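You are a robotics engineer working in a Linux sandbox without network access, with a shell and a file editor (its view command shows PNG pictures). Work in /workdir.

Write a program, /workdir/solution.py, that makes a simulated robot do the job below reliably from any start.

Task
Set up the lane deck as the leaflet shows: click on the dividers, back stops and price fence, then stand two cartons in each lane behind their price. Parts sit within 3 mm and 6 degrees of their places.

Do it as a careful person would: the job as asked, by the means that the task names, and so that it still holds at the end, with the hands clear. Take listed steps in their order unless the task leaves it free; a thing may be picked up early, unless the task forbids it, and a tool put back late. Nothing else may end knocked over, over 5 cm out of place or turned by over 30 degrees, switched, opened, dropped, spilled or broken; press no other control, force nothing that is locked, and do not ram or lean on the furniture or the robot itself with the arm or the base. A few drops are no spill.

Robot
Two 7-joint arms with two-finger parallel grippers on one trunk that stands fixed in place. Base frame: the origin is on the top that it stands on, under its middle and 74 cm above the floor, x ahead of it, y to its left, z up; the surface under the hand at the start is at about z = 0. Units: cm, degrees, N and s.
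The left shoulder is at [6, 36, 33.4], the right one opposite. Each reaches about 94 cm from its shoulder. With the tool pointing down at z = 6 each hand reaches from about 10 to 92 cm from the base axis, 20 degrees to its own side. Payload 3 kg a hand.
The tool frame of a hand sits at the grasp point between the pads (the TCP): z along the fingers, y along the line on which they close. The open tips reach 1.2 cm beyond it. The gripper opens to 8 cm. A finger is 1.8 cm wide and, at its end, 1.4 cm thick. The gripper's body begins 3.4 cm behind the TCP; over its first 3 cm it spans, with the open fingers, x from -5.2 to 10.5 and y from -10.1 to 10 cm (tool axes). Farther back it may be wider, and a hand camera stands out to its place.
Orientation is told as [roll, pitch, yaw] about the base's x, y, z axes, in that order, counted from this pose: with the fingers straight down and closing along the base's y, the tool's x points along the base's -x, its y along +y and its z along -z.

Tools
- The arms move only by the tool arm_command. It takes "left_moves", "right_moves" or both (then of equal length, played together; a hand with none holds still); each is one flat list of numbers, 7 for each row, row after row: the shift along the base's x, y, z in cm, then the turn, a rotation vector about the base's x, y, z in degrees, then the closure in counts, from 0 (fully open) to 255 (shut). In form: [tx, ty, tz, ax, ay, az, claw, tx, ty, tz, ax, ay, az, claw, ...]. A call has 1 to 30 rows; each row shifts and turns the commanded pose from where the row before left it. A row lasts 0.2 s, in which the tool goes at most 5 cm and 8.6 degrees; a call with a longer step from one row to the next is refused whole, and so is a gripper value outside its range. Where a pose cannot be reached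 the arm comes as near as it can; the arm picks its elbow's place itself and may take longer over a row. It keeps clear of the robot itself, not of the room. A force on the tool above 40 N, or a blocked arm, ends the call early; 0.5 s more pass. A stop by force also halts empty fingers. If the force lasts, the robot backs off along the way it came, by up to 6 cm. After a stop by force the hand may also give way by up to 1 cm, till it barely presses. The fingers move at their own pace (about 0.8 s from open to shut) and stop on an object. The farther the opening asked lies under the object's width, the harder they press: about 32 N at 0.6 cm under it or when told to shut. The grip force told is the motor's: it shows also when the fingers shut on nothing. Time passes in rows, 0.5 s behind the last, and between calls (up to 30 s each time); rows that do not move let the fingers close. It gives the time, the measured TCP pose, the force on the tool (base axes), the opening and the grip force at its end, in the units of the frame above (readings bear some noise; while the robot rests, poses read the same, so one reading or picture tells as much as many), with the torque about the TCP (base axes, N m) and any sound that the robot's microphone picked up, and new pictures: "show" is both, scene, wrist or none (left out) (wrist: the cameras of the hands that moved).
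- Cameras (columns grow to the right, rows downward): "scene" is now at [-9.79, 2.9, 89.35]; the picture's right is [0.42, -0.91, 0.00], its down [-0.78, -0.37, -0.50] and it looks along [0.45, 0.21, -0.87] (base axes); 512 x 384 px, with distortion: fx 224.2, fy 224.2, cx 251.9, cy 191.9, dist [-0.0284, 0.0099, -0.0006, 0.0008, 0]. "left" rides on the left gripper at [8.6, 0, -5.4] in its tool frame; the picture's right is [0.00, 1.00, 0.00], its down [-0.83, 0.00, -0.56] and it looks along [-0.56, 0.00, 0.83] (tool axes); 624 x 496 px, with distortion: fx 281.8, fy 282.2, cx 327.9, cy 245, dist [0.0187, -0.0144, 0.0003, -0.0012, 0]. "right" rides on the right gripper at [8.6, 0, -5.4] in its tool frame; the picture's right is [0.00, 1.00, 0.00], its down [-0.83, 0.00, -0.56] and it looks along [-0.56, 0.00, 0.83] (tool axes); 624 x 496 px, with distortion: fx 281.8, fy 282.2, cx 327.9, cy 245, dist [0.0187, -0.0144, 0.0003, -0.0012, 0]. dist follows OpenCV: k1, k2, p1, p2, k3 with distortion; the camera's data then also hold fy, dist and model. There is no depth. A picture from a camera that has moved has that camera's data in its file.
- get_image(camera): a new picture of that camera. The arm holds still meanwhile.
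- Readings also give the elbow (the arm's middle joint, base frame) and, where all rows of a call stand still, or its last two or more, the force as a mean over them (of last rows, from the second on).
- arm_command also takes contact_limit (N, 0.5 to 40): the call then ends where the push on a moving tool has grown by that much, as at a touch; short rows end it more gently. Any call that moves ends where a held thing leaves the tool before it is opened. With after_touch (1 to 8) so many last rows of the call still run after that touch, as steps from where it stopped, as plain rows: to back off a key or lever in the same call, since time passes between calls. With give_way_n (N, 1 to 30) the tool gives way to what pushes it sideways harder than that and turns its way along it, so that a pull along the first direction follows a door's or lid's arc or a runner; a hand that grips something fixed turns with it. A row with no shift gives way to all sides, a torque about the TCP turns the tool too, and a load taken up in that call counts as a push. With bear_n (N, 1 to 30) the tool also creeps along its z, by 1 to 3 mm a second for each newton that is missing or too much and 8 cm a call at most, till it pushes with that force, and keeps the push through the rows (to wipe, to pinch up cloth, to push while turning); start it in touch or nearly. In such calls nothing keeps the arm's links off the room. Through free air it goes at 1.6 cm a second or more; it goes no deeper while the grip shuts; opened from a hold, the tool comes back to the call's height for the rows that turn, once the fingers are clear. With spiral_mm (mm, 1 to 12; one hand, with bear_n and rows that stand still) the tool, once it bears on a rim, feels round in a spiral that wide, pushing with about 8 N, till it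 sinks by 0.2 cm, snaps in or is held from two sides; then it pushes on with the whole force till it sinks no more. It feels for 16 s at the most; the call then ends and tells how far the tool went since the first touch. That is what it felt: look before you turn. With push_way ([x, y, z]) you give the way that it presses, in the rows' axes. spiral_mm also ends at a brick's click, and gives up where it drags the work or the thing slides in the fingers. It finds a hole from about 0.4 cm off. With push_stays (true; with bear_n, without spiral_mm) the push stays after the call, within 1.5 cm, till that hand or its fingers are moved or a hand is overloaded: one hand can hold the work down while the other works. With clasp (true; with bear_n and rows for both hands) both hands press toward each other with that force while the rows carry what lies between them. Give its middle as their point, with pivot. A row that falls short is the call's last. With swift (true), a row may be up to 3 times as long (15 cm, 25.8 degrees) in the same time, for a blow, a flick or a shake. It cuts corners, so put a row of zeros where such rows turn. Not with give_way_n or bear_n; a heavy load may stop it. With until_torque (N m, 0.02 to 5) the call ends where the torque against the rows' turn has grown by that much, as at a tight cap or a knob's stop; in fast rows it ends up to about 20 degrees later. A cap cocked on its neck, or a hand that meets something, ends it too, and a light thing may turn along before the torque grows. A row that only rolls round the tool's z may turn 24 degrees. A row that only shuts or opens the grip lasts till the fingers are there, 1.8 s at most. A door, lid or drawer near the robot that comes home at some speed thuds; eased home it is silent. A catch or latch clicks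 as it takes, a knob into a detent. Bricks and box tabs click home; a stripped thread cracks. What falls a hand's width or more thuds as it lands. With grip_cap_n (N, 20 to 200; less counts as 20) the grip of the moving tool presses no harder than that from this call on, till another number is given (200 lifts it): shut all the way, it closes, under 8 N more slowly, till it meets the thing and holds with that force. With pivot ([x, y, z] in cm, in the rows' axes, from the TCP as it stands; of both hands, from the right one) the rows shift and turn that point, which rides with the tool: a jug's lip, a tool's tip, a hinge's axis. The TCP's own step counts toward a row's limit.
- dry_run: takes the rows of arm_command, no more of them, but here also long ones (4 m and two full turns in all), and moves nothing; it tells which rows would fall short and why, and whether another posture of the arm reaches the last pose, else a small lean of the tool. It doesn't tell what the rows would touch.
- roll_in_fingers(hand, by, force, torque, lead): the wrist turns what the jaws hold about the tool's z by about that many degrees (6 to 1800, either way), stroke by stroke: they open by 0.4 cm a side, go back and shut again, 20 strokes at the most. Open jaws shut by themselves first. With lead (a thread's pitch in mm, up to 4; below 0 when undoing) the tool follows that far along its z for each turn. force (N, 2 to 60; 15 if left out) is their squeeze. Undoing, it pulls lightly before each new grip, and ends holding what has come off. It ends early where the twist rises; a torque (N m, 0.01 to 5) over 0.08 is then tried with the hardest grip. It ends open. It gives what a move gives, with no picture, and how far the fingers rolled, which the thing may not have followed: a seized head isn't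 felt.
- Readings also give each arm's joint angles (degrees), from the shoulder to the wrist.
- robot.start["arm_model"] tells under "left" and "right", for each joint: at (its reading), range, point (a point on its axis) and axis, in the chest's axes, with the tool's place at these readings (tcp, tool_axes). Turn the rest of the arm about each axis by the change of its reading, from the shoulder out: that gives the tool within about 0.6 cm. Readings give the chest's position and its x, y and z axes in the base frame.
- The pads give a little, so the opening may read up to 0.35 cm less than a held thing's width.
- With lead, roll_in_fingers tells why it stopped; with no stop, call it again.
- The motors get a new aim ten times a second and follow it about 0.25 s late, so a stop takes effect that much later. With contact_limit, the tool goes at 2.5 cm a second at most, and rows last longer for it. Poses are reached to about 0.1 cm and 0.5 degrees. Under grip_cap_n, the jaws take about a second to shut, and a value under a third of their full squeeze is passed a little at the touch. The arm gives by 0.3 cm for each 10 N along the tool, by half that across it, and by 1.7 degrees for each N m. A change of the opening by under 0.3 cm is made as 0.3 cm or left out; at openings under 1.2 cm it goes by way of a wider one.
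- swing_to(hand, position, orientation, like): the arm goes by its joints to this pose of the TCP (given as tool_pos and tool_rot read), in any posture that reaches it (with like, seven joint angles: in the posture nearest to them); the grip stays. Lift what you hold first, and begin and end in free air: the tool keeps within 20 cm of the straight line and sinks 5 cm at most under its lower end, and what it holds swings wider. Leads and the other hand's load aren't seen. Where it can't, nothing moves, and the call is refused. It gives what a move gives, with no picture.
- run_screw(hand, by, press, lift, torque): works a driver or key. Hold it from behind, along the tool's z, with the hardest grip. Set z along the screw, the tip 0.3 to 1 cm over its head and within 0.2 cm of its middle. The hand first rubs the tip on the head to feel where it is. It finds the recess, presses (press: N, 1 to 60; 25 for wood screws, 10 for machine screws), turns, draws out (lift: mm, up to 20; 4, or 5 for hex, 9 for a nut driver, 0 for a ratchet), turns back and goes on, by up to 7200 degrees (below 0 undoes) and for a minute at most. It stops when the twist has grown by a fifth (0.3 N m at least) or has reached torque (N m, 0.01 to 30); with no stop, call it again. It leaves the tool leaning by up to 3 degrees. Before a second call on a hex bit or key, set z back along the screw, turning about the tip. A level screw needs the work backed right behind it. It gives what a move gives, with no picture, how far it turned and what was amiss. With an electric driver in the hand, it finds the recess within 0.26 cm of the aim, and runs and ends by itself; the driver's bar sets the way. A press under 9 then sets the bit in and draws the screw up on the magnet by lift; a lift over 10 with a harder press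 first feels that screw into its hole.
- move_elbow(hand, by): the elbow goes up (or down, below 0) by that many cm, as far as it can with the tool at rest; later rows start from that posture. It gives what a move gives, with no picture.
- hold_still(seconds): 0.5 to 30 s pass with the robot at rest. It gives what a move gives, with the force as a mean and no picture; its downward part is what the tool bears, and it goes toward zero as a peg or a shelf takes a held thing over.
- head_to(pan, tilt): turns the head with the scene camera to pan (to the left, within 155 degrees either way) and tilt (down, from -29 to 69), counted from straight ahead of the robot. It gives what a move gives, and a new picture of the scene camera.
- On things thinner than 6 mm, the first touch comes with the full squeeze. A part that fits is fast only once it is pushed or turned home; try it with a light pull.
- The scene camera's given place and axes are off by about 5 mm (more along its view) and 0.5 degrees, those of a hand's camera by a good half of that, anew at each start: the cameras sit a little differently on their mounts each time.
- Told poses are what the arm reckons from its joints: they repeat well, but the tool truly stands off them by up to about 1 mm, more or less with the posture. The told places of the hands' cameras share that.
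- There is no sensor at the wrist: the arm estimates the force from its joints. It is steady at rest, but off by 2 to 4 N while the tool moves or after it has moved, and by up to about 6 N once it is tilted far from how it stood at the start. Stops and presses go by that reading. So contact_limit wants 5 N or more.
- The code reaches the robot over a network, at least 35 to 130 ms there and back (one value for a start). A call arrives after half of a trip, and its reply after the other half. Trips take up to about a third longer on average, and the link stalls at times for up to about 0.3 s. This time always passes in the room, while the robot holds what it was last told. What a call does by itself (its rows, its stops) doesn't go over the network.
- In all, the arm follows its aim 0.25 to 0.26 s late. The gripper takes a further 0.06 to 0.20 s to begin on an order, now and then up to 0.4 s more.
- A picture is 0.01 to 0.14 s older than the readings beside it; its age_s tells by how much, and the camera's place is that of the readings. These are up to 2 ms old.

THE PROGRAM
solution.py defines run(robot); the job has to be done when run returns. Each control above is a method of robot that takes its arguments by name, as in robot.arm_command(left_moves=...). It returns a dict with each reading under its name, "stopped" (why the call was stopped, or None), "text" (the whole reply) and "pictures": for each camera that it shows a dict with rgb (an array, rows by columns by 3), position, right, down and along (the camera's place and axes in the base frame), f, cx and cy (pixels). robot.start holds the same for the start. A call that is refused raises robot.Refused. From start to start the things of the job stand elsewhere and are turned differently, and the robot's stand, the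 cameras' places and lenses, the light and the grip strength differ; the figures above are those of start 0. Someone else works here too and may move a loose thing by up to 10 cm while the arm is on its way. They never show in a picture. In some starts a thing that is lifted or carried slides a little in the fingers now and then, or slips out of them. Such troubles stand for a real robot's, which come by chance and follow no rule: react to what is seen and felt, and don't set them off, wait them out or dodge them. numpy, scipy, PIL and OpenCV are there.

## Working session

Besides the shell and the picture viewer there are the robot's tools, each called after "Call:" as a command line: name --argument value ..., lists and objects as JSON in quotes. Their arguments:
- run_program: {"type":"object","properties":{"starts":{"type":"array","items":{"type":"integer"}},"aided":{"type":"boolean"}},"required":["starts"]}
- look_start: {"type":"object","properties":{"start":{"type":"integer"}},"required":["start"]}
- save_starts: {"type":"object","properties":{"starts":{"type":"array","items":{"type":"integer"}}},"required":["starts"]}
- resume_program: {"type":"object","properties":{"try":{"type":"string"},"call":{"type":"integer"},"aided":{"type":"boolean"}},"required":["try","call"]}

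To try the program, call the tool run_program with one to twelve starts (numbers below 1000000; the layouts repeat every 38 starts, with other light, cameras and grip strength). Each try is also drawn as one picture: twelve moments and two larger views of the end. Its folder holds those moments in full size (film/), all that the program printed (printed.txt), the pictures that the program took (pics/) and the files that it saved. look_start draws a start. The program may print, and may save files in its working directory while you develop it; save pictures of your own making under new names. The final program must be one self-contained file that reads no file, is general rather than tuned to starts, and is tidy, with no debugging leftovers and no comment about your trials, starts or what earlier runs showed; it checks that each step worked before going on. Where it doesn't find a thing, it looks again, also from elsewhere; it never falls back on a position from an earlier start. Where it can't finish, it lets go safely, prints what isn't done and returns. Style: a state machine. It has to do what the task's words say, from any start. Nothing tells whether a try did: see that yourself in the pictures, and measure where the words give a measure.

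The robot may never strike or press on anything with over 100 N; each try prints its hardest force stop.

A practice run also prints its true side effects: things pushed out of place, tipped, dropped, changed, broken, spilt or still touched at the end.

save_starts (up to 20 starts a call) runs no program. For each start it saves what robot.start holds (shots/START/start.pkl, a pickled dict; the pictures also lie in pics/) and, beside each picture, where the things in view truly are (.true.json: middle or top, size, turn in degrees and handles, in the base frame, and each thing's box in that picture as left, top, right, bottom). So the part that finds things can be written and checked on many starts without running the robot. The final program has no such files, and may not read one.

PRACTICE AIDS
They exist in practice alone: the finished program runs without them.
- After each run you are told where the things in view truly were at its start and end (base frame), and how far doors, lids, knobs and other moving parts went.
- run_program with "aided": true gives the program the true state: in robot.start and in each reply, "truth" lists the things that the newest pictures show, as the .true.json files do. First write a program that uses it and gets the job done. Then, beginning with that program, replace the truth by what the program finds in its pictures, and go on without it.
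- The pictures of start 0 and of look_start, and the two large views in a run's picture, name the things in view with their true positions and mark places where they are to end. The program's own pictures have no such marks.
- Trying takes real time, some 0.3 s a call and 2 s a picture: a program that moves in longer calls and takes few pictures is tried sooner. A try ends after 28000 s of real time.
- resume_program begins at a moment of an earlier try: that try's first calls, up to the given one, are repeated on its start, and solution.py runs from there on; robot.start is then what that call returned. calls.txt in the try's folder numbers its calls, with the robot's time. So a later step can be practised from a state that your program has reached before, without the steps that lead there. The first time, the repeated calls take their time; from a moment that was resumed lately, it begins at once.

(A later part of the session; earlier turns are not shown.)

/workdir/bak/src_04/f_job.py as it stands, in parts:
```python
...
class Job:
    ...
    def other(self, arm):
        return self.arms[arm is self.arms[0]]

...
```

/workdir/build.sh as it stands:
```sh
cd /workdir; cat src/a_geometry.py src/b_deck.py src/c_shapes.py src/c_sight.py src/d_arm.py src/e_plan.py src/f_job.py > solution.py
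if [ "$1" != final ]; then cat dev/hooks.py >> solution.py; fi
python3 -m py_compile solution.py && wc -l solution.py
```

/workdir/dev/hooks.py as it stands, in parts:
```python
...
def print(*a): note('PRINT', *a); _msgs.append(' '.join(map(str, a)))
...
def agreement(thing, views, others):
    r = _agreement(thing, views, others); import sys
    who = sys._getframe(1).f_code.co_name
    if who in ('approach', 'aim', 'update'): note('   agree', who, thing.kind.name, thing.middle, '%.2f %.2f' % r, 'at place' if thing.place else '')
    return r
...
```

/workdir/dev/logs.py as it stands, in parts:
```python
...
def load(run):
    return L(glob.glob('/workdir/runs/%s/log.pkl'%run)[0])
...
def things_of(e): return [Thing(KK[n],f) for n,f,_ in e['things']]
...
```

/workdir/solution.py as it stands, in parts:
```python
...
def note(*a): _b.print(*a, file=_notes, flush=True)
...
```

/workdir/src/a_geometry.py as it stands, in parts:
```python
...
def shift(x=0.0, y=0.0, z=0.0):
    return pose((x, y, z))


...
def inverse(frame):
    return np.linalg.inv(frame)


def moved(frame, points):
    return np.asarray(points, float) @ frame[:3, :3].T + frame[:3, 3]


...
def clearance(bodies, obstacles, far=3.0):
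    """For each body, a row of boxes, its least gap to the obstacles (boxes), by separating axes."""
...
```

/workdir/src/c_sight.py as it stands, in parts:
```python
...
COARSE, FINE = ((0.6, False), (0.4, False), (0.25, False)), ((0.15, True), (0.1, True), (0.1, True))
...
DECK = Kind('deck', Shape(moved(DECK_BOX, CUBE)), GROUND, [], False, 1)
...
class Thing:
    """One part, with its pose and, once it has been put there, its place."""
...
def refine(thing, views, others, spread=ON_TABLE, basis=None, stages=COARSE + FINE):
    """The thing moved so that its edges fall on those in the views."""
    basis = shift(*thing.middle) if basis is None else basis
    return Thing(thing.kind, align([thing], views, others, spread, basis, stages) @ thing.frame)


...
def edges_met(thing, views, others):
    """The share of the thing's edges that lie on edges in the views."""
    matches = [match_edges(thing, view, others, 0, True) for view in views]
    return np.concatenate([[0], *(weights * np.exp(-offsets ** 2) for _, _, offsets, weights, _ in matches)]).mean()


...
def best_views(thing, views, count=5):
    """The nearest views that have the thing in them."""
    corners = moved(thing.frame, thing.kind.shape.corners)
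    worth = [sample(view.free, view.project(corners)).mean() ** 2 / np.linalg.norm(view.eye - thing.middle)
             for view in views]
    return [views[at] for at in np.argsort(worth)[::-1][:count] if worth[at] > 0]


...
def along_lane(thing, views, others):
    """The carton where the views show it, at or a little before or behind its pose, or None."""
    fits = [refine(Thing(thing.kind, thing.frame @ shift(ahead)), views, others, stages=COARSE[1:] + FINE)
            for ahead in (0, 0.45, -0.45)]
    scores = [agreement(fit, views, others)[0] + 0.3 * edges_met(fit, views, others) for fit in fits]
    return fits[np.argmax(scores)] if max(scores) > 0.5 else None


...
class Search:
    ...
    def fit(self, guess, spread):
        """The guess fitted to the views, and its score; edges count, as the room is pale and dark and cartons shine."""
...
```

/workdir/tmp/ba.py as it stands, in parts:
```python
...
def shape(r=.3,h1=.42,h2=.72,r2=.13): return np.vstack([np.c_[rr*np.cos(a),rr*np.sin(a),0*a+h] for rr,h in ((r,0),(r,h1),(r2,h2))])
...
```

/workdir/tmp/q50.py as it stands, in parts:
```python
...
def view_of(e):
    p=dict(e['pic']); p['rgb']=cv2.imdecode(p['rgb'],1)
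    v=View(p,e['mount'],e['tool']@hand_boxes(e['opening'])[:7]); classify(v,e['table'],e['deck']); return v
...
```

```bash
cd /workdir && grep -n "PLAN\|PRINT\|STOPPED\|HEARD [^s]\|REFUSED" runs/046_start114/notes.txt | cut -c1-235 | sed -n 1,70p
```

```text
55:  PLAN Move left divider [21.97 63.44  2.  ] -> divider 5 [33.44  5.54  1.4 ] grip [0.  0.  3.1] 0.3 z [ 0.  0. -1.] cost 6.2 cpu 4.7
68:  #78 arm_c left rows=30 t=124.8 [34.17, 11.97, 11.07] [-0.5, 0.2, 1.2] F [-1.4, -0.4, 1.1] w 0.0 g 31.9 0.1 e 65.2 q [42, -1, -2, 162, 1, 19, 40] STOPPED stopped in row 30 (left hand): the held thing left the tool; the commanded po
73:PRINT divider: it slipped from the fingers
184:  PLAN Handover right divider [34.16 10.34  2.35] -> None [34.6  11.6  18.63] grip [ 5.2  -1.5   0.42] 0.85 z [0. 1. 0.] cost 11.2 cpu 6.7
217:  PLAN Move left divider [36.09 11.9  19.93] -> None [19.47 20.96  0.  ] grip [-4.    0.04  3.07] 0.3 z [ 0.5   0.   -0.87] cost 3.6 cpu 0.2
227:  #191 arm_c left rows=6 t=322.8 [19.46, 16.95, 3.22] [0.4, -31.4, 89.5] F [-2.0, -3.4, 1.0] w 0.24 g 42.1 0.1 e 62.91 q [82, 11, -19, 164, -18, 34, -190] STOPPED stopped in row 6 (left hand): the force on the tool changed by as mu
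233:  PLAN Move left divider [26.05 57.76  2.  ] -> divider 5 [33.44  5.54  1.4 ] grip [0.  0.  3.6] 0.3 z [-0.26  0.   -0.97] cost 6.5 cpu 6.4
263:  PLAN Move left divider [30.74 47.26  2.  ] -> divider 4 [33.46 13.24  1.4 ] grip [0.  0.  3.1] 0.3 z [-0.26  0.   -0.97] cost 4.9 cpu 5.8
290:  PLAN Move left divider [25.36 42.62  2.  ] -> divider 3 [33.47 20.94  1.4 ] grip [0.  0.  3.1] 0.3 z [-0.5   0.   -0.87] cost 5.3 cpu 3.8
317:  PLAN Move right divider [19.47 20.96  2.  ] -> divider 2 [33.48 28.64  1.4 ] grip [0.  0.  3.1] 0.3 z [ 0.26  0.   -0.97] cost 6.1 cpu 4.0
347:  PLAN Move left divider [28.47 52.12  1.91] -> None [27.51 44.95  0.  ] grip [0.  0.  3.6] 0.3 z [-0.5   0.   -0.87] cost 2.5 cpu 2.1
366:  #280 arm_c left rows=5 t=485.4 [27.57, 45.0, 3.59] [-0.2, 30.3, 0.3] F [-2.5, 0.6, 0.4] w 0.24 g 42.1 0.1 e 62.61 q [31, 14, -43, 164, 5, 35, -18] STOPPED stopped in row 5 (left hand): the force on the tool changed by as much as 
372:  PLAN Move left divider [27.51 44.95  2.  ] -> divider 1 [33.49 36.34  1.4 ] grip [0.  0.  3.1] 0.3 z [-0.5   0.   -0.87] cost 3.0 cpu 0.9
424:  PLAN Move left back stop [37.37 57.59  2.8 ] -> back stop 4 [34.75  9.38  1.4 ] grip [-1.1  0.   5. ] 0.4 z [ 0.  0. -1.] cost 3.4 cpu 2.1
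442:  #319 arm_c left rows=3 t=533.4 [33.62, 9.48, 6.4] [0.3, -0.6, -90.1] F [-2.7, -1.5, 3.6] w 0.36 g 42.0 0.0 e 62.89 q [68, 11, -20, 158, 20, 12, -61] HEARD snap STOPPED stopped in row 3 (left hand): it sank and bears again, or is 
449:  PLAN Move left back stop [58.98 47.1   2.8 ] -> back stop 3 [35.96 17.08  1.4 ] grip [-1.1  0.   5. ] 0.4 z [ 0.  0. -1.] cost 3.3 cpu 1.7
476:  PLAN Move left back stop [59.37 56.78  2.8 ] -> back stop 2 [35.18 24.78  1.4 ] grip [-1.1  0.   5. ] 0.4 z [ 0.    0.26 -0.97] cost 4.1 cpu 1.2
488:  #348 arm_c left rows=24 t=581.0 [41.43, 34.37, 13.1] [0.4, 15.1, -85.3] F [-2.3, 0.2, -0.1] w 0.0 g 27.9 0.0 e 65.69 q [22, -7, -17, 161, -34, 32, -51] STOPPED stopped in row 16 (left hand): the held thing left the tool; the comm
493:PRINT back stop: it slipped from the fingers
523:  PLAN Push left back stop [42.63 39.52  2.09] -> None [45.43 41.76  1.3 ] grip [ 1.04 -3.18  2.88] 0.0 z [-0.94 -0.01 -0.35] cost 2.6 cpu 6.5
535:PRINT back stop: it had to be pushed into the open
566:  PLAN Move left back stop [43.63 48.45  1.3 ] -> None [46.34 52.67  1.3 ] grip [ 0.8  -1.6   0.42] 0.85 z [-1.  0.  0.] cost 2.0 cpu 4.3
588:PRINT back stop: it was laid down
618:  PLAN Handover left back stop [42.47 41.48  1.3 ] -> None [42.91  1.94 12.3 ] grip [1.  0.  0.4] 4.2 z [-0.97  0.    0.26] cost 9.4 cpu 3.3
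646:  PLAN Move right back stop [44.06 -0.05 14.14] -> None [ 45.41 -15.08   0.  ] grip [-1.11 -0.    5.44] 0.4 z [-0.  0. -1.] cost 3.0 cpu 0.2
655:  #448 arm_c right rows=5 t=748.7 [44.61, -15.86, 5.65] [0.1, 0.0, -44.6] F [1.5, -2.0, 2.7] w 0.3 g 0.0 42.1 e 60.7 q [63, 20, -29, 147, 33, 18, 48] STOPPED stopped in row 5 (right hand): the force on the tool changed by as much a
661:  PLAN Move right back stop [ 45.41 -15.08   2.8 ] -> back stop 2 [35.18 24.78  1.4 ] grip [-1.1  0.   5. ] 0.4 z [ 0.  0. -1.] cost 3.1 cpu 1.7
699:  PLAN Handover left back stop [48.57 50.98  1.3 ] -> None [43.99 13.07 17.41] grip [1.  0.  0.4] 4.2 z [-1.  0. -0.] cost 9.5 cpu 3.7
703:PRINT back stop: it is not where it was seen
735:  PLAN Handover left back stop [45.56 46.68  1.3 ] -> None [43.99 13.07 17.41] grip [1.  0.  0.4] 4.2 z [-1.  0. -0.] cost 9.8 cpu 3.2
760:  PLAN Move right back stop [44.07 12.04 19.97] -> None [ 42.4  -21.08   0.  ] grip [-1.17  0.03  5.5 ] 0.4 z [-0. -0. -1.] cost 3.8 cpu 0.4
769:  #524 arm_c right rows=5 t=884.1 [42.43, -19.89, 5.52] [-0.2, -0.4, 179.7] F [0.3, -1.2, 1.4] w 0.33 g 0.0 42.0 e 62.19 q [32, 14, -6, 155, 8, 12, -162] STOPPED stopped in row 5 (right hand): the force on the tool changed by as mu
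775:  PLAN Move right back stop [ 42.4  -21.08   2.8 ] -> back stop 1 [34.39 32.48  1.4 ] grip [-1.1  0.   5. ] 0.4 z [ 0.  0. -1.] cost 4.8 cpu 1.7
839:  PLAN Move left price fence [46.49 18.59  1.7 ] -> price fence [25.87 20.95  1.4 ] grip [-0.65 -3.6   3.4 ] 0.3 z [ 0.    0.26 -0.97] cost 8.7 cpu 3.6
852:PRINT price fence: its way is barred
854:  PLAN Move left price fence [46.48 18.7   4.77] -> None [48.47 20.91  0.  ] grip [-0.68 -3.49  3.37] 0.3 z [ 0.    0.26 -0.97] cost 0.8 cpu 0.7
871:  PLAN Move right price fence [48.47 20.91  1.7 ] -> price fence [25.87 20.95  1.4 ] grip [-0.65 -3.6   2.9 ] 0.3 z [ 0.  0. -1.] cost 5.8 cpu 4.7
938:  PLAN Move left flush block carton [50.81 -6.16  3.5 ] -> rear flush block carton [32.56 17.09  1.4 ] grip [0.  0.  6.3] 5.5 z [-0.26  0.   -0.97] cost 3.3 cpu 4.4
959:  #640 arm_c left rows=5 t=1082.5 [32.48, 17.12, 7.71] [-0.1, 15.0, -0.1] F [-2.0, 0.7, 1.3] w 5.46 g 41.8 0.0 e 64.41 q [41, 4, -6, 160, 18, 30, 18] STOPPED stopped in row 5 (left hand): the force on the tool changed by as much as
965:  PLAN Move left moth ball carton [ 35.31 -11.37   3.7 ] -> rear moth ball carton [31.65  9.39  1.4 ] grip [0.  0.  7.4] 3.0 z [ 0.  0. -1.] cost 4.2 cpu 1.2
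987:  #654 arm_c left rows=4 t=1103.3 [31.72, 9.4, 9.21] [0.4, 0.0, -89.9] F [-1.3, -0.2, 0.3] w 2.94 g 41.8 0.0 e 64.6 q [40, 3, 5, 162, -2, 16, -42] STOPPED stopped in row 4 (left hand): the force on the tool changed by as much as wa
995:  PLAN Move right air freshener carton [21.63 -3.32  3.9 ] -> rear air freshener carton [31.98 24.79  1.4 ] grip [0.  0.  7.6] 5.5 z [ 0.  0. -1.] cost 3.9 cpu 5.1
1020:  PLAN Move right rose soap carton [40.99 -5.55  4.25] -> rear rose soap carton [31.39 32.49  1.4 ] grip [0.  0.  8.6] 5.5 z [-0.26  0.   -0.97] cost 5.1 cpu 4.4
1078:  PLAN Move right flush block carton [ 58.19 -13.32   3.5 ] -> front flush block carton [28.66 17.09  1.4 ] grip [0.  0.  5.7] 5.5 z [ 0.  0. -1.] cost 3.9 cpu 3.1
1096:  #719 arm_c right rows=5 t=1238.5 [28.59, 17.05, 7.15] [0.1, 0.2, 179.8] F [-0.1, -1.2, 1.7] w 5.46 g 0.2 42.2 e 56.08 q [94, 32, -26, 120, 26, 33, -130] STOPPED stopped in row 5 (right hand): the force on the tool changed by as 
1102:  PLAN Move right moth ball carton [35.54 -3.56  3.7 ] -> front moth ball carton [28.35  9.39  1.4 ] grip [0.  0.  7.5] 5.5 z [ 0.  0. -1.] cost 3.1 cpu 1.4
1121:  #733 arm_c right rows=5 t=1260.7 [28.27, 9.46, 8.95] [-0.1, -0.3, -180.0] F [0.7, -1.0, 1.8] w 5.43 g 0.0 41.6 e 60.09 q [96, 22, -29, 135, 23, 28, -133] STOPPED stopped in row 5 (right hand): the force on the tool changed by as
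1127:  PLAN Move right air freshener carton [28.4  -6.53  3.9 ] -> front air freshener carton [28.48 24.79  1.4 ] grip [0.  0.  7.6] 5.5 z [ 0.26  0.   -0.97] cost 4.8 cpu 1.3
1150:  PLAN Move right rose soap carton [ 31.36 -19.76   4.25] -> front rose soap carton [28.29 32.49  1.4 ] grip [0.  0.  8.6] 5.5 z [-0.5   0.   -0.87] cost 6.9 cpu 1.2
1190:PRINT the front moth ball carton is off its place
1202:  PLAN Nudge left moth ball carton [29.    9.62  5.1 ] -> front moth ball carton [28.35  9.39  1.4 ] grip [0.  0.  7.8] 5.5 z [-0.26  0.   -0.97] cost 0.3 cpu 0.2
1210:  #785 arm_c left rows=2 t=1348.8 [28.35, 9.31, 9.44] [-0.1, -14.6, -179.9] F [1.6, 1.7, 1.1] w 5.46 g 40.5 0.1 e 64.71 q [72, 2, -24, 158, 22, 32, -152] STOPPED stopped in row 2 (left hand): the force on the tool changed by as mu
1244:PRINT the lane deck is set up
```

View /workdir/runs/046_start114/film.png

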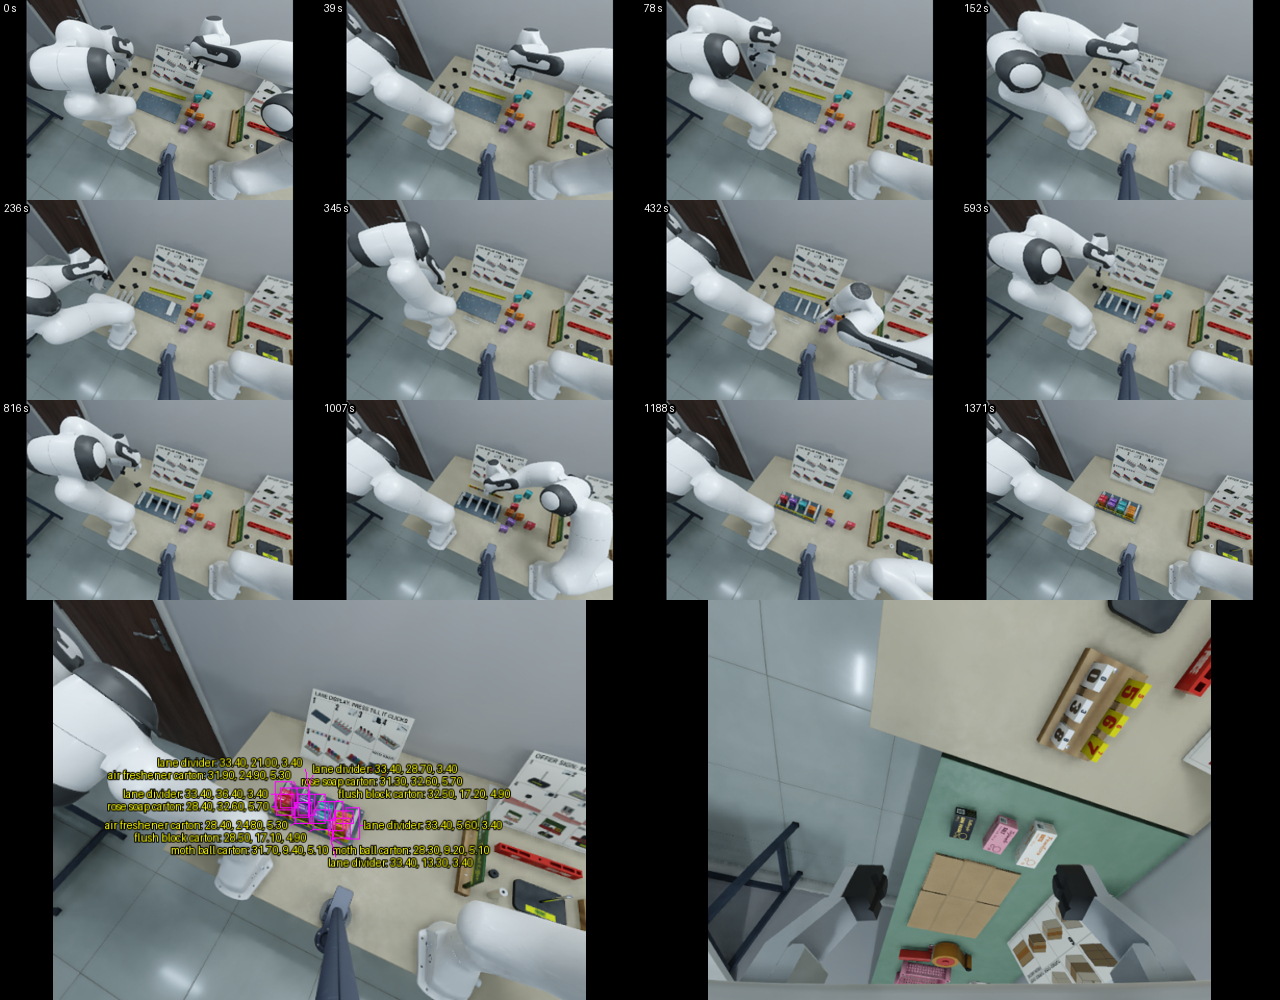

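```bash
cd /workdir && cat dev/logs.py; grep -l "along_lane" tmp/*.py | tail -3; grep -c "carton is off its place" runs/0{39,4?}_*/notes.txt | grep -v ":0"; grep -n "def agreement" -A22 src/c_sight.py; grep -n "def in_lane" -A6 src/c_sight.py;  grep -n "def best_views" -A8 src/c_sight.py
```

```text
from dev.common import *
load_src(globals(),['a_geometry','b_deck','c_shapes','c_sight','d_arm'])
KK={k.name:k for k in [*KINDS,LEAFLET,DECK,ARM_FOOT,HEAD_POLE]}
TN={'lane divider':DIVIDER,'back stop':STOP,'price fence':FENCE,**{k.name:k for k in CARTONS}}
PAL=np.array([(255,0,0),(160,0,255),(0,200,200),(255,140,0),(255,255,255),(0,90,0),(255,255,0),(70,70,110)],np.float32)
def load(run):
    return L(glob.glob('/workdir/runs/%s/log.pkl'%run)[0])
def view_of(e,mount=None,table=None,deck=None):
    p=dict(e['pic']); p['rgb']=cv2.imdecode(p['rgb'],1)
    v=View(p,e['mount'] if mount is None else mount,e['tool']@hand_boxes(e['opening'])[:7] if e['name']!='scene' else ())
    t=e['table'] if table is None else table
    if t is not None: classify(v,t,e['deck'] if deck is None else deck)
    return v
def things_of(e): return [Thing(KK[n],f) for n,f,_ in e['things']]
def truth(e):
    t=e.get('truth') or []
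    return t.get('things',[]) if isinstance(t,dict) else t
def draw(v,things,s=1,others=()):
    im=np.uint8(cv2.resize(v.rgb,None,fx=s,fy=s,interpolation=cv2.INTER_CUBIC).clip(0,255)).copy()
    for t in things:
        p,n,o=visible_edges(t,v,[x for x in list(things)+list(others) if x is not t])
        for u,k in zip((v.project(p)+.5)*s-.5,o): cv2.circle(im,tuple(np.int32(np.round(u*16))),8,(0,255,0) if k else (255,0,255),-1,cv2.LINE_AA,4)
    return im
def cls(v): return v.classes@PAL/255
tmp/e10.py
tmp/old_solution.py
runs/039_start92/notes.txt:2
runs/040_start98/notes.txt:1
runs/042_start135/notes.txt:1
runs/045_start111/notes.txt:1
runs/046_start114/notes.txt:1
254:def agreement(thing, views, others):
255-    """How well the views bear the thing out (1 at best), and how much of it they show (1: a whole view)."""
256-    kind, total, shown = thing.kind, 0.0, 0.0
257-    points, normals = moved(thing.frame, kind.shape.faces[:, 0]), kind.shape.faces[:, 1] @ thing.frame[:3, :3].T
258-    for view in views:
259-        area = (unit(view.eye - points) * normals).sum(1)
260-        seen = area > 0
261-        seen[seen] = in_sight(view, points[seen], [thing, *others])
262-        if seen.sum() < 10:
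263-            continue
264-        classes = view.colours(view.project(points[seen]))
265-        colour = classes[np.arange(len(classes)), kind.paint[seen]]
266-        colour = colour + classes[:, PALE] * (0 if kind.colour in (PALE, DARK) else 0.6)
267-        inside = np.average(np.minimum(colour, 1) - classes[:, GROUND], weights=area[seen])
268-        rim, outward, outline = visible_edges(thing, view, others)
269-        pixels, outward = view.project(rim[outline]), 2 * outward[outline]
270-        drop = (view.colours(pixels - outward) - view.colours(pixels + outward)) @ kind.own
271-        share = area[seen].sum() / area[area > 0].sum()
272-        total += share * (inside + (ramp(drop, 0.1, 0.5).mean() if len(drop) else 0)) / 2
273-        shown += share
274-    return total / max(shown, 1e-6), shown
275-
276-
152:    def in_lane(self):
153-        return self.kind in CARTONS and self.upright and abs(self.lowest - DECK_TOP) < 0.3
154-
155-    def is_at(self, frame, distance, angle):
156-        return any(np.less(apart(twin, frame), (distance, angle)).all() for twin in self.kind.twins(self.frame))
157-
158-    def overlaps(self, others, share=0.04):
288:def best_views(thing, views, count=5):
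289-    """The nearest views that have the thing in them."""
290-    corners = moved(thing.frame, thing.kind.shape.corners)
291-    worth = [sample(view.free, view.project(corners)).mean() ** 2 / np.linalg.norm(view.eye - thing.middle)
292-             for view in views]
293-    return [views[at] for at in np.argsort(worth)[::-1][:count] if worth[at] > 0]
294-
295-
296-def relocate(thing, views, others):
```

```bash
cd /workdir && cat > tmp/q66.py <<'EOF'
from dev.logs import *
import sys
np.set_printoptions(suppress=True,linewidth=220,precision=2)
for run in sys.argv[1:]:
    E=load(run); groups=[]
    for i,e in enumerate(E):
        if e['name']=='inspect':
            if groups and groups[-1][-1]==i-1: groups[-1].append(i)
            else: groups.append([i])
    for g in groups:
        e=E[g[0]]; T=things_of(e)
        if sum(t.in_lane for t in T)<8: continue
        views=[view_of(E[i]) for i in g]
        print(run,g)
        for t in T:
            if not t.in_lane: continue
            others=[o for o in T if o is not t]; near=best_views(t,views)
            fits=[refine(Thing(t.kind,t.frame@shift(a)),near,others,stages=COARSE[1:]+FINE) for a in (0,.45,-.45)]
            sc=[agreement(f,near,others)[0]+0.3*edges_met(f,near,others) for f in fits]
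            ob=np.concatenate([o.boxes for o in others if o.kind is not DECK])
            gap=clearance([f.boxes for f in fits],ob)
            d=[(f.middle-t.middle)[:2] for f in fits]
            if max(np.linalg.norm(x) for x in d)>0.22:
                print('  %-22s'%t.kind.name,moved(inverse(e['deck']),t.middle)[:1],*['| %s %.2f gap %.2f%s'%(x,s,q,'*' if s==max(sc) else ' ') for x,s,q in zip(d,sc,gap)])
        break
EOF
python3 -m tmp.q66 046_start114 045_start111 042_start135 040_start98 039_start92 045_start108 046_start116
```

```text
046_start114 [135, 136, 137, 138, 139, 140]
  rose soap carton       [-5.2] | [0.17 0.02] 0.88 gap 0.09  | [0.17 0.02] 0.88 gap 0.09* | [-0.32  0.07] 0.58 gap -0.20 
  moth ball carton       [-1.78] | [ 0.01 -0.03] 0.44 gap 0.25* | [ 0.01 -0.03] 0.44 gap 0.25  | [-0.46 -0.04] 0.42 gap -0.16 
  moth ball carton       [-5.1] | [-0.06 -0.06] 0.46 gap 0.10* | [ 0.67 -0.18] 0.40 gap -0.35  | [-0.07 -0.09] 0.46 gap 0.11 
045_start111 [76, 77, 78, 79, 80, 81]
  moth ball carton       [-5.1] | [-0.04  0.22] 1.00 gap 0.07  | [-0.04  0.22] 1.00 gap 0.07* | [-0.04  0.22] 1.00 gap 0.07 
042_start135 [69, 70, 71, 72, 73, 74]
  air freshener carton   [-5.] | [-0.01 -0.11] 0.83 gap 0.17* | [ 0.12 -0.14] 0.81 gap 0.09  | [-0.58 -0.18] 0.67 gap -0.42 
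  rose soap carton       [-5.2] | [ 0.23 -0.03] 0.86 gap 0.20* | [-0.33 -0.04] 0.62 gap -0.23  | [ 0.23 -0.04] 0.86 gap 0.20 
040_start98 [92, 93, 94, 95, 96, 97]
  rose soap carton       [-5.2] | [-0.06 -0.12] 0.75 gap 0.12* | [ 0.38 -0.1 ] 0.71 gap -0.04  | [-0.1  -0.14] 0.72 gap 0.03 
  air freshener carton   [-5.] | [ 0.07 -0.08] 0.82 gap 0.20  | [ 0.07 -0.08] 0.82 gap 0.20* | [-0.51 -0.08] 0.61 gap -0.34 
039_start92 [77, 78, 79, 80, 81, 82]
045_start108 [70, 71, 72]
  rose soap carton       [-5.2] | [ 0.   -0.11] 0.90 gap 0.15  | [ 0.   -0.11] 0.90 gap 0.15* | [-0.52 -0.13] 0.61 gap -0.41 
  air freshener carton   [-5.] | [-0.18 -0.09] 0.81 gap 0.00  | [ 0.42 -0.08] 0.78 gap -0.13  | [-0.18 -0.09] 0.81 gap 0.00*
  flush block carton     [-4.8] | [-0.11 -0.01] 0.87 gap 0.07* | [-0.11 -0.01] 0.86 gap 0.07  | [ 0.37 -0.  ] 0.79 gap -0.20 
  moth ball carton       [-1.94] | [ 0.08 -0.06] 1.01 gap 0.21  | [-0.52 -0.07] 0.68 gap -0.38  | [ 0.08 -0.06] 1.02 gap 0.21*
046_start116 [104, 105, 106]
  flush block carton     [-4.8] | [0.16 0.14] 0.82 gap 0.11  | [0.16 0.15] 0.82 gap 0.11* | [-0.37  0.12] 0.60 gap -0.36 
```

```bash
cd /workdir && cat > tmp/e23.py <<'EOF'
from dev.sub import *
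sub(S,'''    scores = [agreement(fit, views, others)[0] + 0.3 * edges_met(fit, views, others) for fit in fits]
    return fits[np.argmax(scores)] if max(scores) > 0.5 else None
''','''    beside = np.concatenate([other.boxes for other in others if other.kind is not DECK])
    scores = clearance([fit.boxes for fit in fits], beside).clip(max=0) / 2
    scores += [agreement(fit, views, others)[0] + 0.3 * edges_met(fit, views, others) for fit in fits]
    return fits[np.argmax(scores)] if max(scores) > 0.38 else None
''')
EOF
python3 -m tmp.e23; cat > tmp/q67.py <<'EOF'
from dev.logs import *
import sys
np.set_printoptions(suppress=True,linewidth=220,precision=2)
for run in sys.argv[1:]:
    E=load(run); idx=[i for i,e in enumerate(E) if e['name']=='inspect' and sum(t.in_lane for t in things_of(e))==8]
    for g in (idx[:3],idx[3:6]):
        if not g: continue
        e=E[g[0]]; T=things_of(e); views=[view_of(E[i]) for i in g]; out=[]
        for t in T:
            if t.in_lane:
                others=[o for o in T if o is not t]; s=along_lane(t,best_views(t,views),others)
                out.append('%s %s'%(t.kind.name[:3],None if s is None else (s.middle-t.middle)[:2]))
        print(run,*out)
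    # a carton that is not there must not be found
    g=[i for i,e in enumerate(E) if e['name']=='inspect' and sum(t.in_lane for t in things_of(e))==4][:3]
    e=E[g[0]]; T=things_of(e); views=[view_of(E[i]) for i in g]; out=[]
    for t in T:
        if t.in_lane:
            f=Thing(t.kind,shift(*-e['deck'][:3,0]*(np.ptp(t.kind.shape.corners[:,0])+.3))@t.frame)
            fits=along_lane(f,best_views(f,views),T); out.append(None if fits is None else ((fits.middle-f.middle)[:2],round(agreement(fits,views,T)[0],2)))
    print('   absent:',out)
EOF
python3 -m tmp.q67 046_start114 045_start111 042_start135 040_start98 045_start108
```

```text
046_start114 ros [ 0.16 -0.  ] ros [-0.    0.01] air [-0.05  0.05] air [-0.04 -0.03] flu [-0.09 -0.05] flu [-0.03 -0.01] mot [ 0.01 -0.02] mot [-0.12  0.08]
046_start114 ros [0.02 0.06] ros [-0.01 -0.01] air [0.02 0.02] air [ 0.03 -0.03] flu [ 0.01 -0.  ] flu [ 0.02 -0.05] mot [ 0.02 -0.02] mot [-0.02 -0.17]
   absent: [None, None, None, None]
045_start111 ros [ 0.03 -0.08] ros [0.02 0.14] air [ 0.   -0.03] air [-0.03  0.1 ] flu [-0.03 -0.  ] mot [ 0.01 -0.  ] mot [-0.03  0.26] flu [0.05 0.1 ]
045_start111 ros [-0.   0.2] ros [0.   0.02] air [-0.01  0.01] air [ 0.   -0.05] flu [ 0.03 -0.02] mot [ 0.01 -0.01] mot [-0.05  0.07] flu [ 0.   -0.01]
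   absent: [None, None, None, None]
042_start135 ros [-0.01 -0.01] air [-0.01 -0.1 ] air [-0.03 -0.01] flu [ 0.02 -0.02] flu [-0.02 -0.01] mot [0.03 0.06] mot [-0.01  0.02] ros [ 0.25 -0.06]
042_start135 ros [0.   0.01] air [ 0.03 -0.02] air [ 0.02 -0.01] flu [0.01 0.  ] flu [ 0.01 -0.02] mot [-0.   -0.01] mot [ 0.02 -0.02] ros [ 0.05 -0.04]
   absent: [None, None, None, None]
040_start98 ros [0.25 0.04] ros [-0.04 -0.03] air [ 0.07 -0.08] air [-0.03 -0.01] flu [-0.01 -0.01] mot [0.11 0.18] mot [-0.05  0.01] flu [0.07 0.07]
040_start98 ros [-0.1  -0.12] ros [ 0.   -0.01] air [-0.02 -0.01] air [ 0.01 -0.02] flu [ 0. -0.] mot [-0.    0.02] mot [0.   0.02] flu [-0.02 -0.  ]
   absent: [None, None, None, None]
045_start108 ros [0.04 0.03] ros [ 0.   -0.11] air [-0.18 -0.09] air [ 0.05 -0.  ] flu [-0.11 -0.01] flu [-0.    0.01] mot [ 0.15 -0.02] mot [ 0.08 -0.06]
   absent: [None, None, None, None]
```

```bash
cd /workdir && sh build.sh final && mkdir -p bak/src_18 && cp src/*.py bak/src_18/ && cp solution.py bak/final_18.py && awk 'length>120' solution.py; grep -c "_pk\|note(" solution.py
```

```text
2345 solution.py
0
```

Call:
run_program --starts '[1032,1033,1034,1035,1036,1037]' --aided false

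```text
start 1032: the program ran to its end; ended at 821 s after 511 calls; force stops 0; side effects: none; picture: runs/047_start1032/film.png
truly, at the start (base frame, cm): rose soap carton middle [43.0, -10.5, 4.3], turned -116.0 degrees; rose soap carton middle [39.4, -28.1, 4.3], turned -105.0 degrees; air freshener carton middle [16.3, -7.6, 3.9], turned -96.0 degrees; air freshener carton middle [19.2, -18.9, 3.9], turned -111.0 degrees; flush block carton middle [49.7, -14.5, 3.5], turned -96.0 degrees; flush block carton middle [54.7, -22.9, 3.5], turned -119.0 degrees; moth ball carton middle [35.4, -15.4, 3.7], turned -86.0 degrees; moth ball carton middle [31.4, -27.1, 3.7], turned -89.0 degrees; lane divider middle [22.1, 54.0, 2.0], turned -82.0 degrees; lane divider middle [21.7, 48.1, 2.0], turned -109.0 degrees; lane divider middle [32.5, 41.5, 2.0], turned -93.0 degrees; lane divider middle [33.5, 36.7, 2.0], turned -89.0 degrees; lane divider middle [34.7, 32.8, 2.0], turned -87.0 degrees; back stop middle [33.2, 50.2, 2.8], turned -112.0 degrees; back stop middle [44.1, 32.5, 2.8], turned -100.0 degrees; back stop middle [59.2, 34.0, 2.8], turned -108.0 degrees
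truly, at the end (base frame, cm): rose soap carton middle [31.3, 22.7, 5.7], turned -90.0 degrees; rose soap carton middle [28.2, 22.5, 5.7], turned -90.0 degrees; air freshener carton middle [32.0, 14.9, 5.3], turned -90.0 degrees; air freshener carton middle [28.4, 14.8, 5.3], turned -90.0 degrees; flush block carton middle [32.5, 7.3, 4.9], turned -89.0 degrees; flush block carton middle [28.6, 7.2, 4.9], turned -91.0 degrees; moth ball carton middle [31.7, -0.5, 5.1], turned -90.0 degrees; moth ball carton middle [28.3, -0.5, 5.1], turned -91.0 degrees; lane divider middle [33.4, 18.7, 3.4], turned -90.0 degrees; lane divider middle [33.4, 26.4, 3.4], turned -90.0 degrees; lane divider middle [33.4, 11.0, 3.4], turned -90.0 degrees; lane divider middle [33.4, 3.3, 3.4], turned -90.0 degrees; lane divider middle [33.4, -4.4, 3.4], turned -90.0 degrees; back stop middle [34.7, -0.5, 4.2], turned -90.0 degrees; price fence middle [25.8, 11.0, 3.1], turned -90.0 degrees; zero tile middle [29.0, -89.0, 3.7], turned -90.0 degrees
moth ball carton: it slipped from the fingers
moth ball carton: it slipped from the fingers
the lane deck is set up

start 1033: the program ran to its end; ended at 972 s after 576 calls; force stops 1, the hardest at 40 N; side effects: none; picture: runs/047_start1033/film.png
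truly, at the start (base frame, cm): rose soap carton middle [44.7, -31.0, 4.3], turned -98.0 degrees; rose soap carton middle [41.0, -44.0, 4.3], turned -83.0 degrees; air freshener carton middle [16.3, -24.1, 3.9], turned -129.0 degrees; air freshener carton middle [29.1, -31.3, 3.9], turned -55.0 degrees; flush block carton middle [52.1, -28.4, 3.5], turned -108.0 degrees; flush block carton middle [48.1, -39.1, 3.5], turned -105.0 degrees; moth ball carton middle [36.3, -27.4, 3.7], turned -88.0 degrees; moth ball carton middle [33.7, -41.0, 3.7], turned -109.0 degrees; lane divider middle [27.1, 38.8, 2.0], turned -71.0 degrees; lane divider middle [29.5, 31.3, 2.0], turned -95.0 degrees; lane divider middle [32.3, 26.5, 2.0], turned -94.0 degrees; lane divider middle [23.0, 21.4, 2.0], turned -91.0 degrees; lane divider middle [29.4, 17.2, 2.0], turned -91.0 degrees; back stop middle [41.4, 34.1, 2.8], turned -64.0 degrees; back stop middle [40.0, 20.2, 2.8], turned -86.0 degrees; back stop middle [57.1, 33.2, 2.8], turned -86.0 degrees
truly, at the end (base frame, cm): rose soap carton middle [31.4, 7.5, 5.7], turned -90.0 degrees; rose soap carton middle [28.3, 7.5, 5.7], turned -90.0 degrees; air freshener carton middle [28.6, -0.3, 5.3], turned 90.0 degrees; air freshener carton middle [32.0, -0.1, 5.3], turned -90.0 degrees; flush block carton middle [32.4, -7.9, 4.9], turned -89.0 degrees; flush block carton middle [28.6, -7.9, 4.9], turned -90.0 degrees; moth ball carton middle [31.5, -15.6, 5.1], turned -90.0 degrees; moth ball carton middle [28.4, -15.5, 5.1], turned -90.0 degrees; lane divider middle [33.4, 11.4, 3.4], turned -90.0 degrees; lane divider middle [33.4, -4.0, 3.4], turned -90.0 degrees; lane divider middle [33.4, -19.4, 3.4], turned -90.0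 degrees; lane divider middle [33.4, 3.7, 3.4], turned 90.0 degrees; lane divider middle [33.4, -11.7, 3.4], turned -90.0 degrees; back stop middle [34.7, -15.5, 4.2], turned -90.0 degrees; price fence middle [25.8, -4.0, 3.1], turned -90.0 degrees; zero tile middle [29.0, -104.0, 3.7], turned -90.0 degrees
price fence: it had to be pushed into the open
divider: it slipped from the fingers
rose soap carton: it slipped from the fingers
the lane deck is set up

start 1034: the program ran to its end; ended at 803 s after 489 calls; force stops 0; side effects: none; picture: runs/047_start1034/film.png
truly, at the start (base frame, cm): rose soap carton middle [44.7, 4.6, 4.3], turned -93.0 degrees; rose soap carton middle [43.6, -4.4, 4.3], turned -97.0 degrees; air freshener carton middle [21.7, 6.1, 3.9], turned -85.0 degrees; air freshener carton middle [24.7, -7.0, 3.9], turned -73.0 degrees; flush block carton middle [51.1, 7.4, 3.5], turned -103.0 degrees; flush block carton middle [54.3, -7.2, 3.5], turned -93.0 degrees; moth ball carton middle [35.3, 6.2, 3.7], turned -85.0 degrees; moth ball carton middle [32.4, -1.6, 3.7], turned -73.0 degrees; lane divider middle [27.2, 69.9, 2.0], turned -73.0 degrees; lane divider middle [32.0, 63.3, 2.0], turned -83.0 degrees; lane divider middle [31.5, 57.1, 2.0], turned -92.0 degrees; lane divider middle [27.5, 53.7, 2.0], turned -89.0 degrees; back stop middle [42.8, 69.7, 2.8], turned -70.0 degrees; back stop middle [56.0, 46.6, 2.8], turned -81.0 degrees; back stop middle [53.3, 70.5, 2.8], turned -91.0 degrees; back stop middle [62.9, 48.6, 2.8], turned -84.0 degrees
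truly, at the end (base frame, cm): rose soap carton middle [31.4, 42.6, 5.7], turned -90.0 degrees; rose soap carton middle [28.2, 42.6, 5.7], turned -90.0 degrees; air freshener carton middle [31.8, 35.0, 5.3], turned -91.0 degrees; air freshener carton middle [28.3, 34.8, 5.3], turned -91.0 degrees; flush block carton middle [32.6, 27.2, 4.9], turned -90.0 degrees; flush block carton middle [28.6, 27.2, 4.9], turned -91.0 degrees; moth ball carton middle [31.5, 19.5, 5.1], turned -91.0 degrees; moth ball carton middle [28.2, 19.5, 5.1], turned -90.0 degrees; lane divider middle [33.4, 46.4, 3.4], turned 90.0 degrees; lane divider middle [33.4, 23.3, 3.4], turned -90.0 degrees; lane divider middle [33.4, 15.6, 3.4], turned -90.0 degrees; lane divider middle [33.4, 31.0, 3.4], turned -90.0 degrees; lane divider middle [33.4, 38.7, 3.4], turned -90.0 degrees; back stop middle [35.9, 27.2, 4.2], turned -90.0 degrees; back stop middle [34.7, 19.5, 4.2], turned -90.0 degrees; back stop middle [35.1, 34.9, 4.2], turned -90.0 degrees
divider: it slipped from the fingers
the lane deck is set up

start 1035: the program ran to its end; ended at 810 s after 479 calls; force stops 0; side effects: none; picture: runs/047_start1035/film.png
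truly, at the start (base frame, cm): rose soap carton middle [47.0, 14.7, 4.3], turned -91.0 degrees; rose soap carton middle [39.6, -5.2, 4.3], turned 22.0 degrees; air freshener carton middle [20.7, 6.4, 3.9], turned -74.0 degrees; air freshener carton middle [15.1, -4.6, 3.9], turned -80.0 degrees; flush block carton middle [46.2, 5.6, 3.5], turned -113.0 degrees; flush block carton middle [39.5, 6.5, 3.5], turned -89.0 degrees; moth ball carton middle [32.1, 7.5, 3.7], turned -101.0 degrees; moth ball carton middle [33.0, 0.9, 3.7], turned 1.0 degrees; lane divider middle [26.2, 70.9, 2.0], turned -91.0 degrees; lane divider middle [28.4, 66.4, 2.0], turned -94.0 degrees; lane divider middle [31.0, 62.3, 2.0], turned -93.0 degrees; lane divider middle [29.7, 57.1, 2.0], turned -87.0 degrees; lane divider middle [30.3, 52.3, 2.0], turned -93.0 degrees; back stop middle [40.4, 64.4, 2.8], turned -93.0 degrees; back stop middle [42.1, 56.8, 2.8], turned -107.0 degrees; back stop middle [62.5, 59.9, 2.8], turned -68.0 degrees
truly, at the end (base frame, cm): rose soap carton middle [31.3, 42.7, 5.7], turned -90.0 degrees; rose soap carton middle [28.3, 42.7, 5.7], turned 90.0 degrees; air freshener carton middle [32.0, 34.9, 5.3], turned -89.0 degrees; air freshener carton middle [28.4, 34.9, 5.3], turned -90.0 degrees; flush block carton middle [28.7, 27.2, 4.9], turned -90.0 degrees; flush block carton middle [32.5, 27.3, 4.9], turned -90.0 degrees; moth ball carton middle [31.6, 19.5, 5.1], turned -90.0 degrees; moth ball carton middle [28.4, 19.5, 5.1], turned 90.0 degrees; lane divider middle [33.4, 31.0, 3.4], turned -90.0 degrees; lane divider middle [33.4, 38.7, 3.4], turned -90.0 degrees; lane divider middle [33.4, 46.4, 3.4], turned -90.0 degrees; lane divider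 middle [33.4, 15.6, 3.4], turned -90.0 degrees; lane divider middle [33.4, 23.3, 3.4], turned -90.0 degrees; back stop middle [35.9, 27.2, 4.2], turned -90.0 degrees; back stop middle [34.7, 19.5, 4.2], turned -90.0 degrees; back stop middle [34.3, 42.6, 4.2], turned -91.0 degrees
the lane deck is set up

start 1036: the program ran to its end; ended at 713 s after 432 calls; force stops 0; side effects: none; picture: runs/047_start1036/film.png
truly, at the start (base frame, cm): rose soap carton middle [43.0, -20.0, 4.3], turned -85.0 degrees; rose soap carton middle [34.5, -32.9, 4.3], turned -120.0 degrees; air freshener carton middle [16.7, -10.5, 3.9], turned -120.0 degrees; air freshener carton middle [29.9, -21.2, 3.9], turned -120.0 degrees; flush block carton middle [46.0, -8.1, 3.5], turned -107.0 degrees; flush block carton middle [61.1, -25.8, 3.5], turned -51.0 degrees; moth ball carton middle [36.5, -18.8, 3.7], turned -103.0 degrees; moth ball carton middle [20.3, -26.1, 3.7], turned 82.0 degrees; lane divider middle [34.6, 46.8, 2.0], turned -90.0 degrees; lane divider middle [29.3, 41.8, 2.0], turned -97.0 degrees; lane divider middle [30.8, 37.2, 2.0], turned -92.0 degrees; lane divider middle [34.2, 32.2, 2.0], turned -100.0 degrees; lane divider middle [31.5, 27.1, 2.0], turned -89.0 degrees; back stop middle [44.3, 43.3, 2.8], turned -110.0 degrees; back stop middle [44.7, 36.1, 2.8], turned -114.0 degrees; back stop middle [57.9, 38.0, 2.8], turned -70.0 degrees
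truly, at the end (base frame, cm): rose soap carton middle [31.3, 17.5, 5.7], turned -90.0 degrees; rose soap carton middle [28.3, 17.6, 5.7], turned -89.0 degrees; air freshener carton middle [28.5, 9.8, 5.3], turned -90.0 degrees; air freshener carton middle [32.0, 9.8, 5.3], turned -90.0 degrees; flush block carton middle [32.5, 2.1, 4.9], turned -90.0 degrees; flush block carton middle [28.6, 2.2, 4.9], turned -89.0 degrees; moth ball carton middle [31.7, -5.6, 5.1], turned -90.0 degrees; moth ball carton middle [28.2, -5.6, 5.1], turned 90.0 degrees; lane divider middle [33.4, 6.0, 3.4], turned -90.0 degrees; lane divider middle [33.4, 21.4, 3.4], turned -90.0 degrees; lane divider middle [33.4, 13.7, 3.4], turned -90.0 degrees; lane divider middle [33.4, -1.7, 3.4], turned -90.0 degrees; lane divider middle [33.4, -9.4, 3.4], turned -90.0 degrees; back stop middle [35.9, 2.1, 4.2], turned -90.0 degrees; back stop middle [34.7, -5.6, 4.2], turned -90.0 degrees; back stop middle [35.1, 9.8, 4.2], turned -90.0 degrees
the lane deck is set up

start 1037: the program ran to its end; ended at 738 s after 433 calls; force stops 0; side effects: none; picture: runs/047_start1037/film.png
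truly, at the start (base frame, cm): rose soap carton middle [41.7, -4.1, 4.3], turned 69.0 degrees; rose soap carton middle [42.7, -14.2, 4.3], turned -73.0 degrees; air freshener carton middle [19.5, -5.3, 3.9], turned -104.0 degrees; air freshener carton middle [24.3, -13.7, 3.9], turned -80.0 degrees; flush block carton middle [52.2, -6.3, 3.5], turned -109.0 degrees; flush block carton middle [57.1, -15.6, 3.5], turned -86.0 degrees; moth ball carton middle [33.1, -6.7, 3.7], turned -86.0 degrees; moth ball carton middle [35.7, -17.8, 3.7], turned -122.0 degrees; lane divider middle [22.2, 61.2, 2.0], turned -79.0 degrees; lane divider middle [31.4, 56.5, 2.0], turned -87.0 degrees; lane divider middle [29.4, 52.5, 2.0], turned -94.0 degrees; lane divider middle [28.7, 48.4, 2.0], turned -94.0 degrees; lane divider middle [25.3, 43.7, 2.0], turned -83.0 degrees; back stop middle [35.9, 62.9, 2.8], turned -93.0 degrees; back stop middle [39.1, 45.0, 2.8], turned -100.0 degrees; back stop middle [59.5, 45.1, 2.8], turned -96.0 degrees
truly, at the end (base frame, cm): rose soap carton middle [31.3, 32.6, 5.7], turned 90.0 degrees; rose soap carton middle [28.2, 32.6, 5.7], turned -90.0 degrees; air freshener carton middle [31.9, 24.9, 5.3], turned -90.0 degrees; air freshener carton middle [28.6, 24.9, 5.3], turned -90.0 degrees; flush block carton middle [32.4, 17.2, 4.9], turned -90.0 degrees; flush block carton middle [28.6, 17.2, 4.9], turned -90.0 degrees; moth ball carton middle [31.7, 9.5, 5.1], turned -89.0 degrees; moth ball carton middle [28.3, 9.5, 5.1], turned -90.0 degrees; lane divider middle [33.4, 13.3, 3.4], turned -90.0 degrees; lane divider middle [33.4, 5.6, 3.4], turned -90.0 degrees; lane divider middle [33.4, 21.0, 3.4], turned -90.0 degrees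; lane divider middle [33.4, 28.7, 3.4], turned -90.0 degrees; lane divider middle [33.4, 36.4, 3.4], turned -90.0 degrees; back stop middle [34.3, 32.5, 4.2], turned -90.0 degrees; back stop middle [35.9, 17.1, 4.2], turned -89.0 degrees; back stop middle [34.7, 9.4, 4.2], turned -90.0 degrees
the lane deck is set up
```

```bash
cd /workdir; ls runs/047_start1033 runs/047_start1033/film; ls runs/047_start1033/pics | wc -l; grep -v "arm_command$\|dry_run$\|get_image$\|move_elbow$\|swing_to$" runs/047_start1033/calls.txt | head; ls runs/047_start1033/pics | grep png | tr '\n' ' ' | cut -c1-2500
```

```text
runs/047_start1033:
calls.txt
film
film.png
pics
printed.txt
solution.py

runs/047_start1033/film:
00_0s.png
01_24s.png
02_67s.png
03_114s.png
04_143s.png
05_231s.png
06_292s.png
07_404s.png
08_512s.png
09_639s.png
10_879s.png
11_972s.png
202
5 17.7 s head_to
000_left.png 000_right.png 000_scene.png 007_scene.png 011_right.png 014_right.png 018_right.png 021_right.png 024_right.png 028_right.png 031_right.png 035_right.png 038_right.png 041_right.png 049_left.png 052_left.png 056_left.png 059_left.png 062_left.png 066_left.png 069_left.png 073_left.png 076_left.png 080_left.png 089_right.png 093_right.png 102_right.png 106_right.png 109_right.png 112_right.png 116_right.png 121_right.png 127_right.png 138_right.png 144_right.png 156_right.png 162_right.png 175_right.png 185_right.png 190_right.png 194_right.png 197_right.png 201_right.png 210_left.png 215_left.png 221_right.png 233_right.png 243_right.png 248_right.png 268_left.png 273_left.png 285_left.png 288_left.png 291_left.png 295_left.png 300_left.png 315_left.png 321_left.png 335_left.png 342_left.png 356_left.png 361_left.png 374_left.png 377_left.png 380_left.png 384_left.png 387_left.png 394_left.png 408_left.png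 412_left.png 415_left.png 419_left.png 424_left.png 434_left.png 439_left.png 449_left.png 454_left.png 464_left.png 479_right.png 482_right.png 485_right.png 488_right.png 491_right.png 495_right.png 500_right.png 509_right.png 512_right.png 516_right.png 521_right.png 527_right.png 541_right.png 546_right.png 571_right.png 577_right.png 586_right.png 591_right.png 601_right.png 607_right.png 615_right.png 618_right.png 621_right.png 
```

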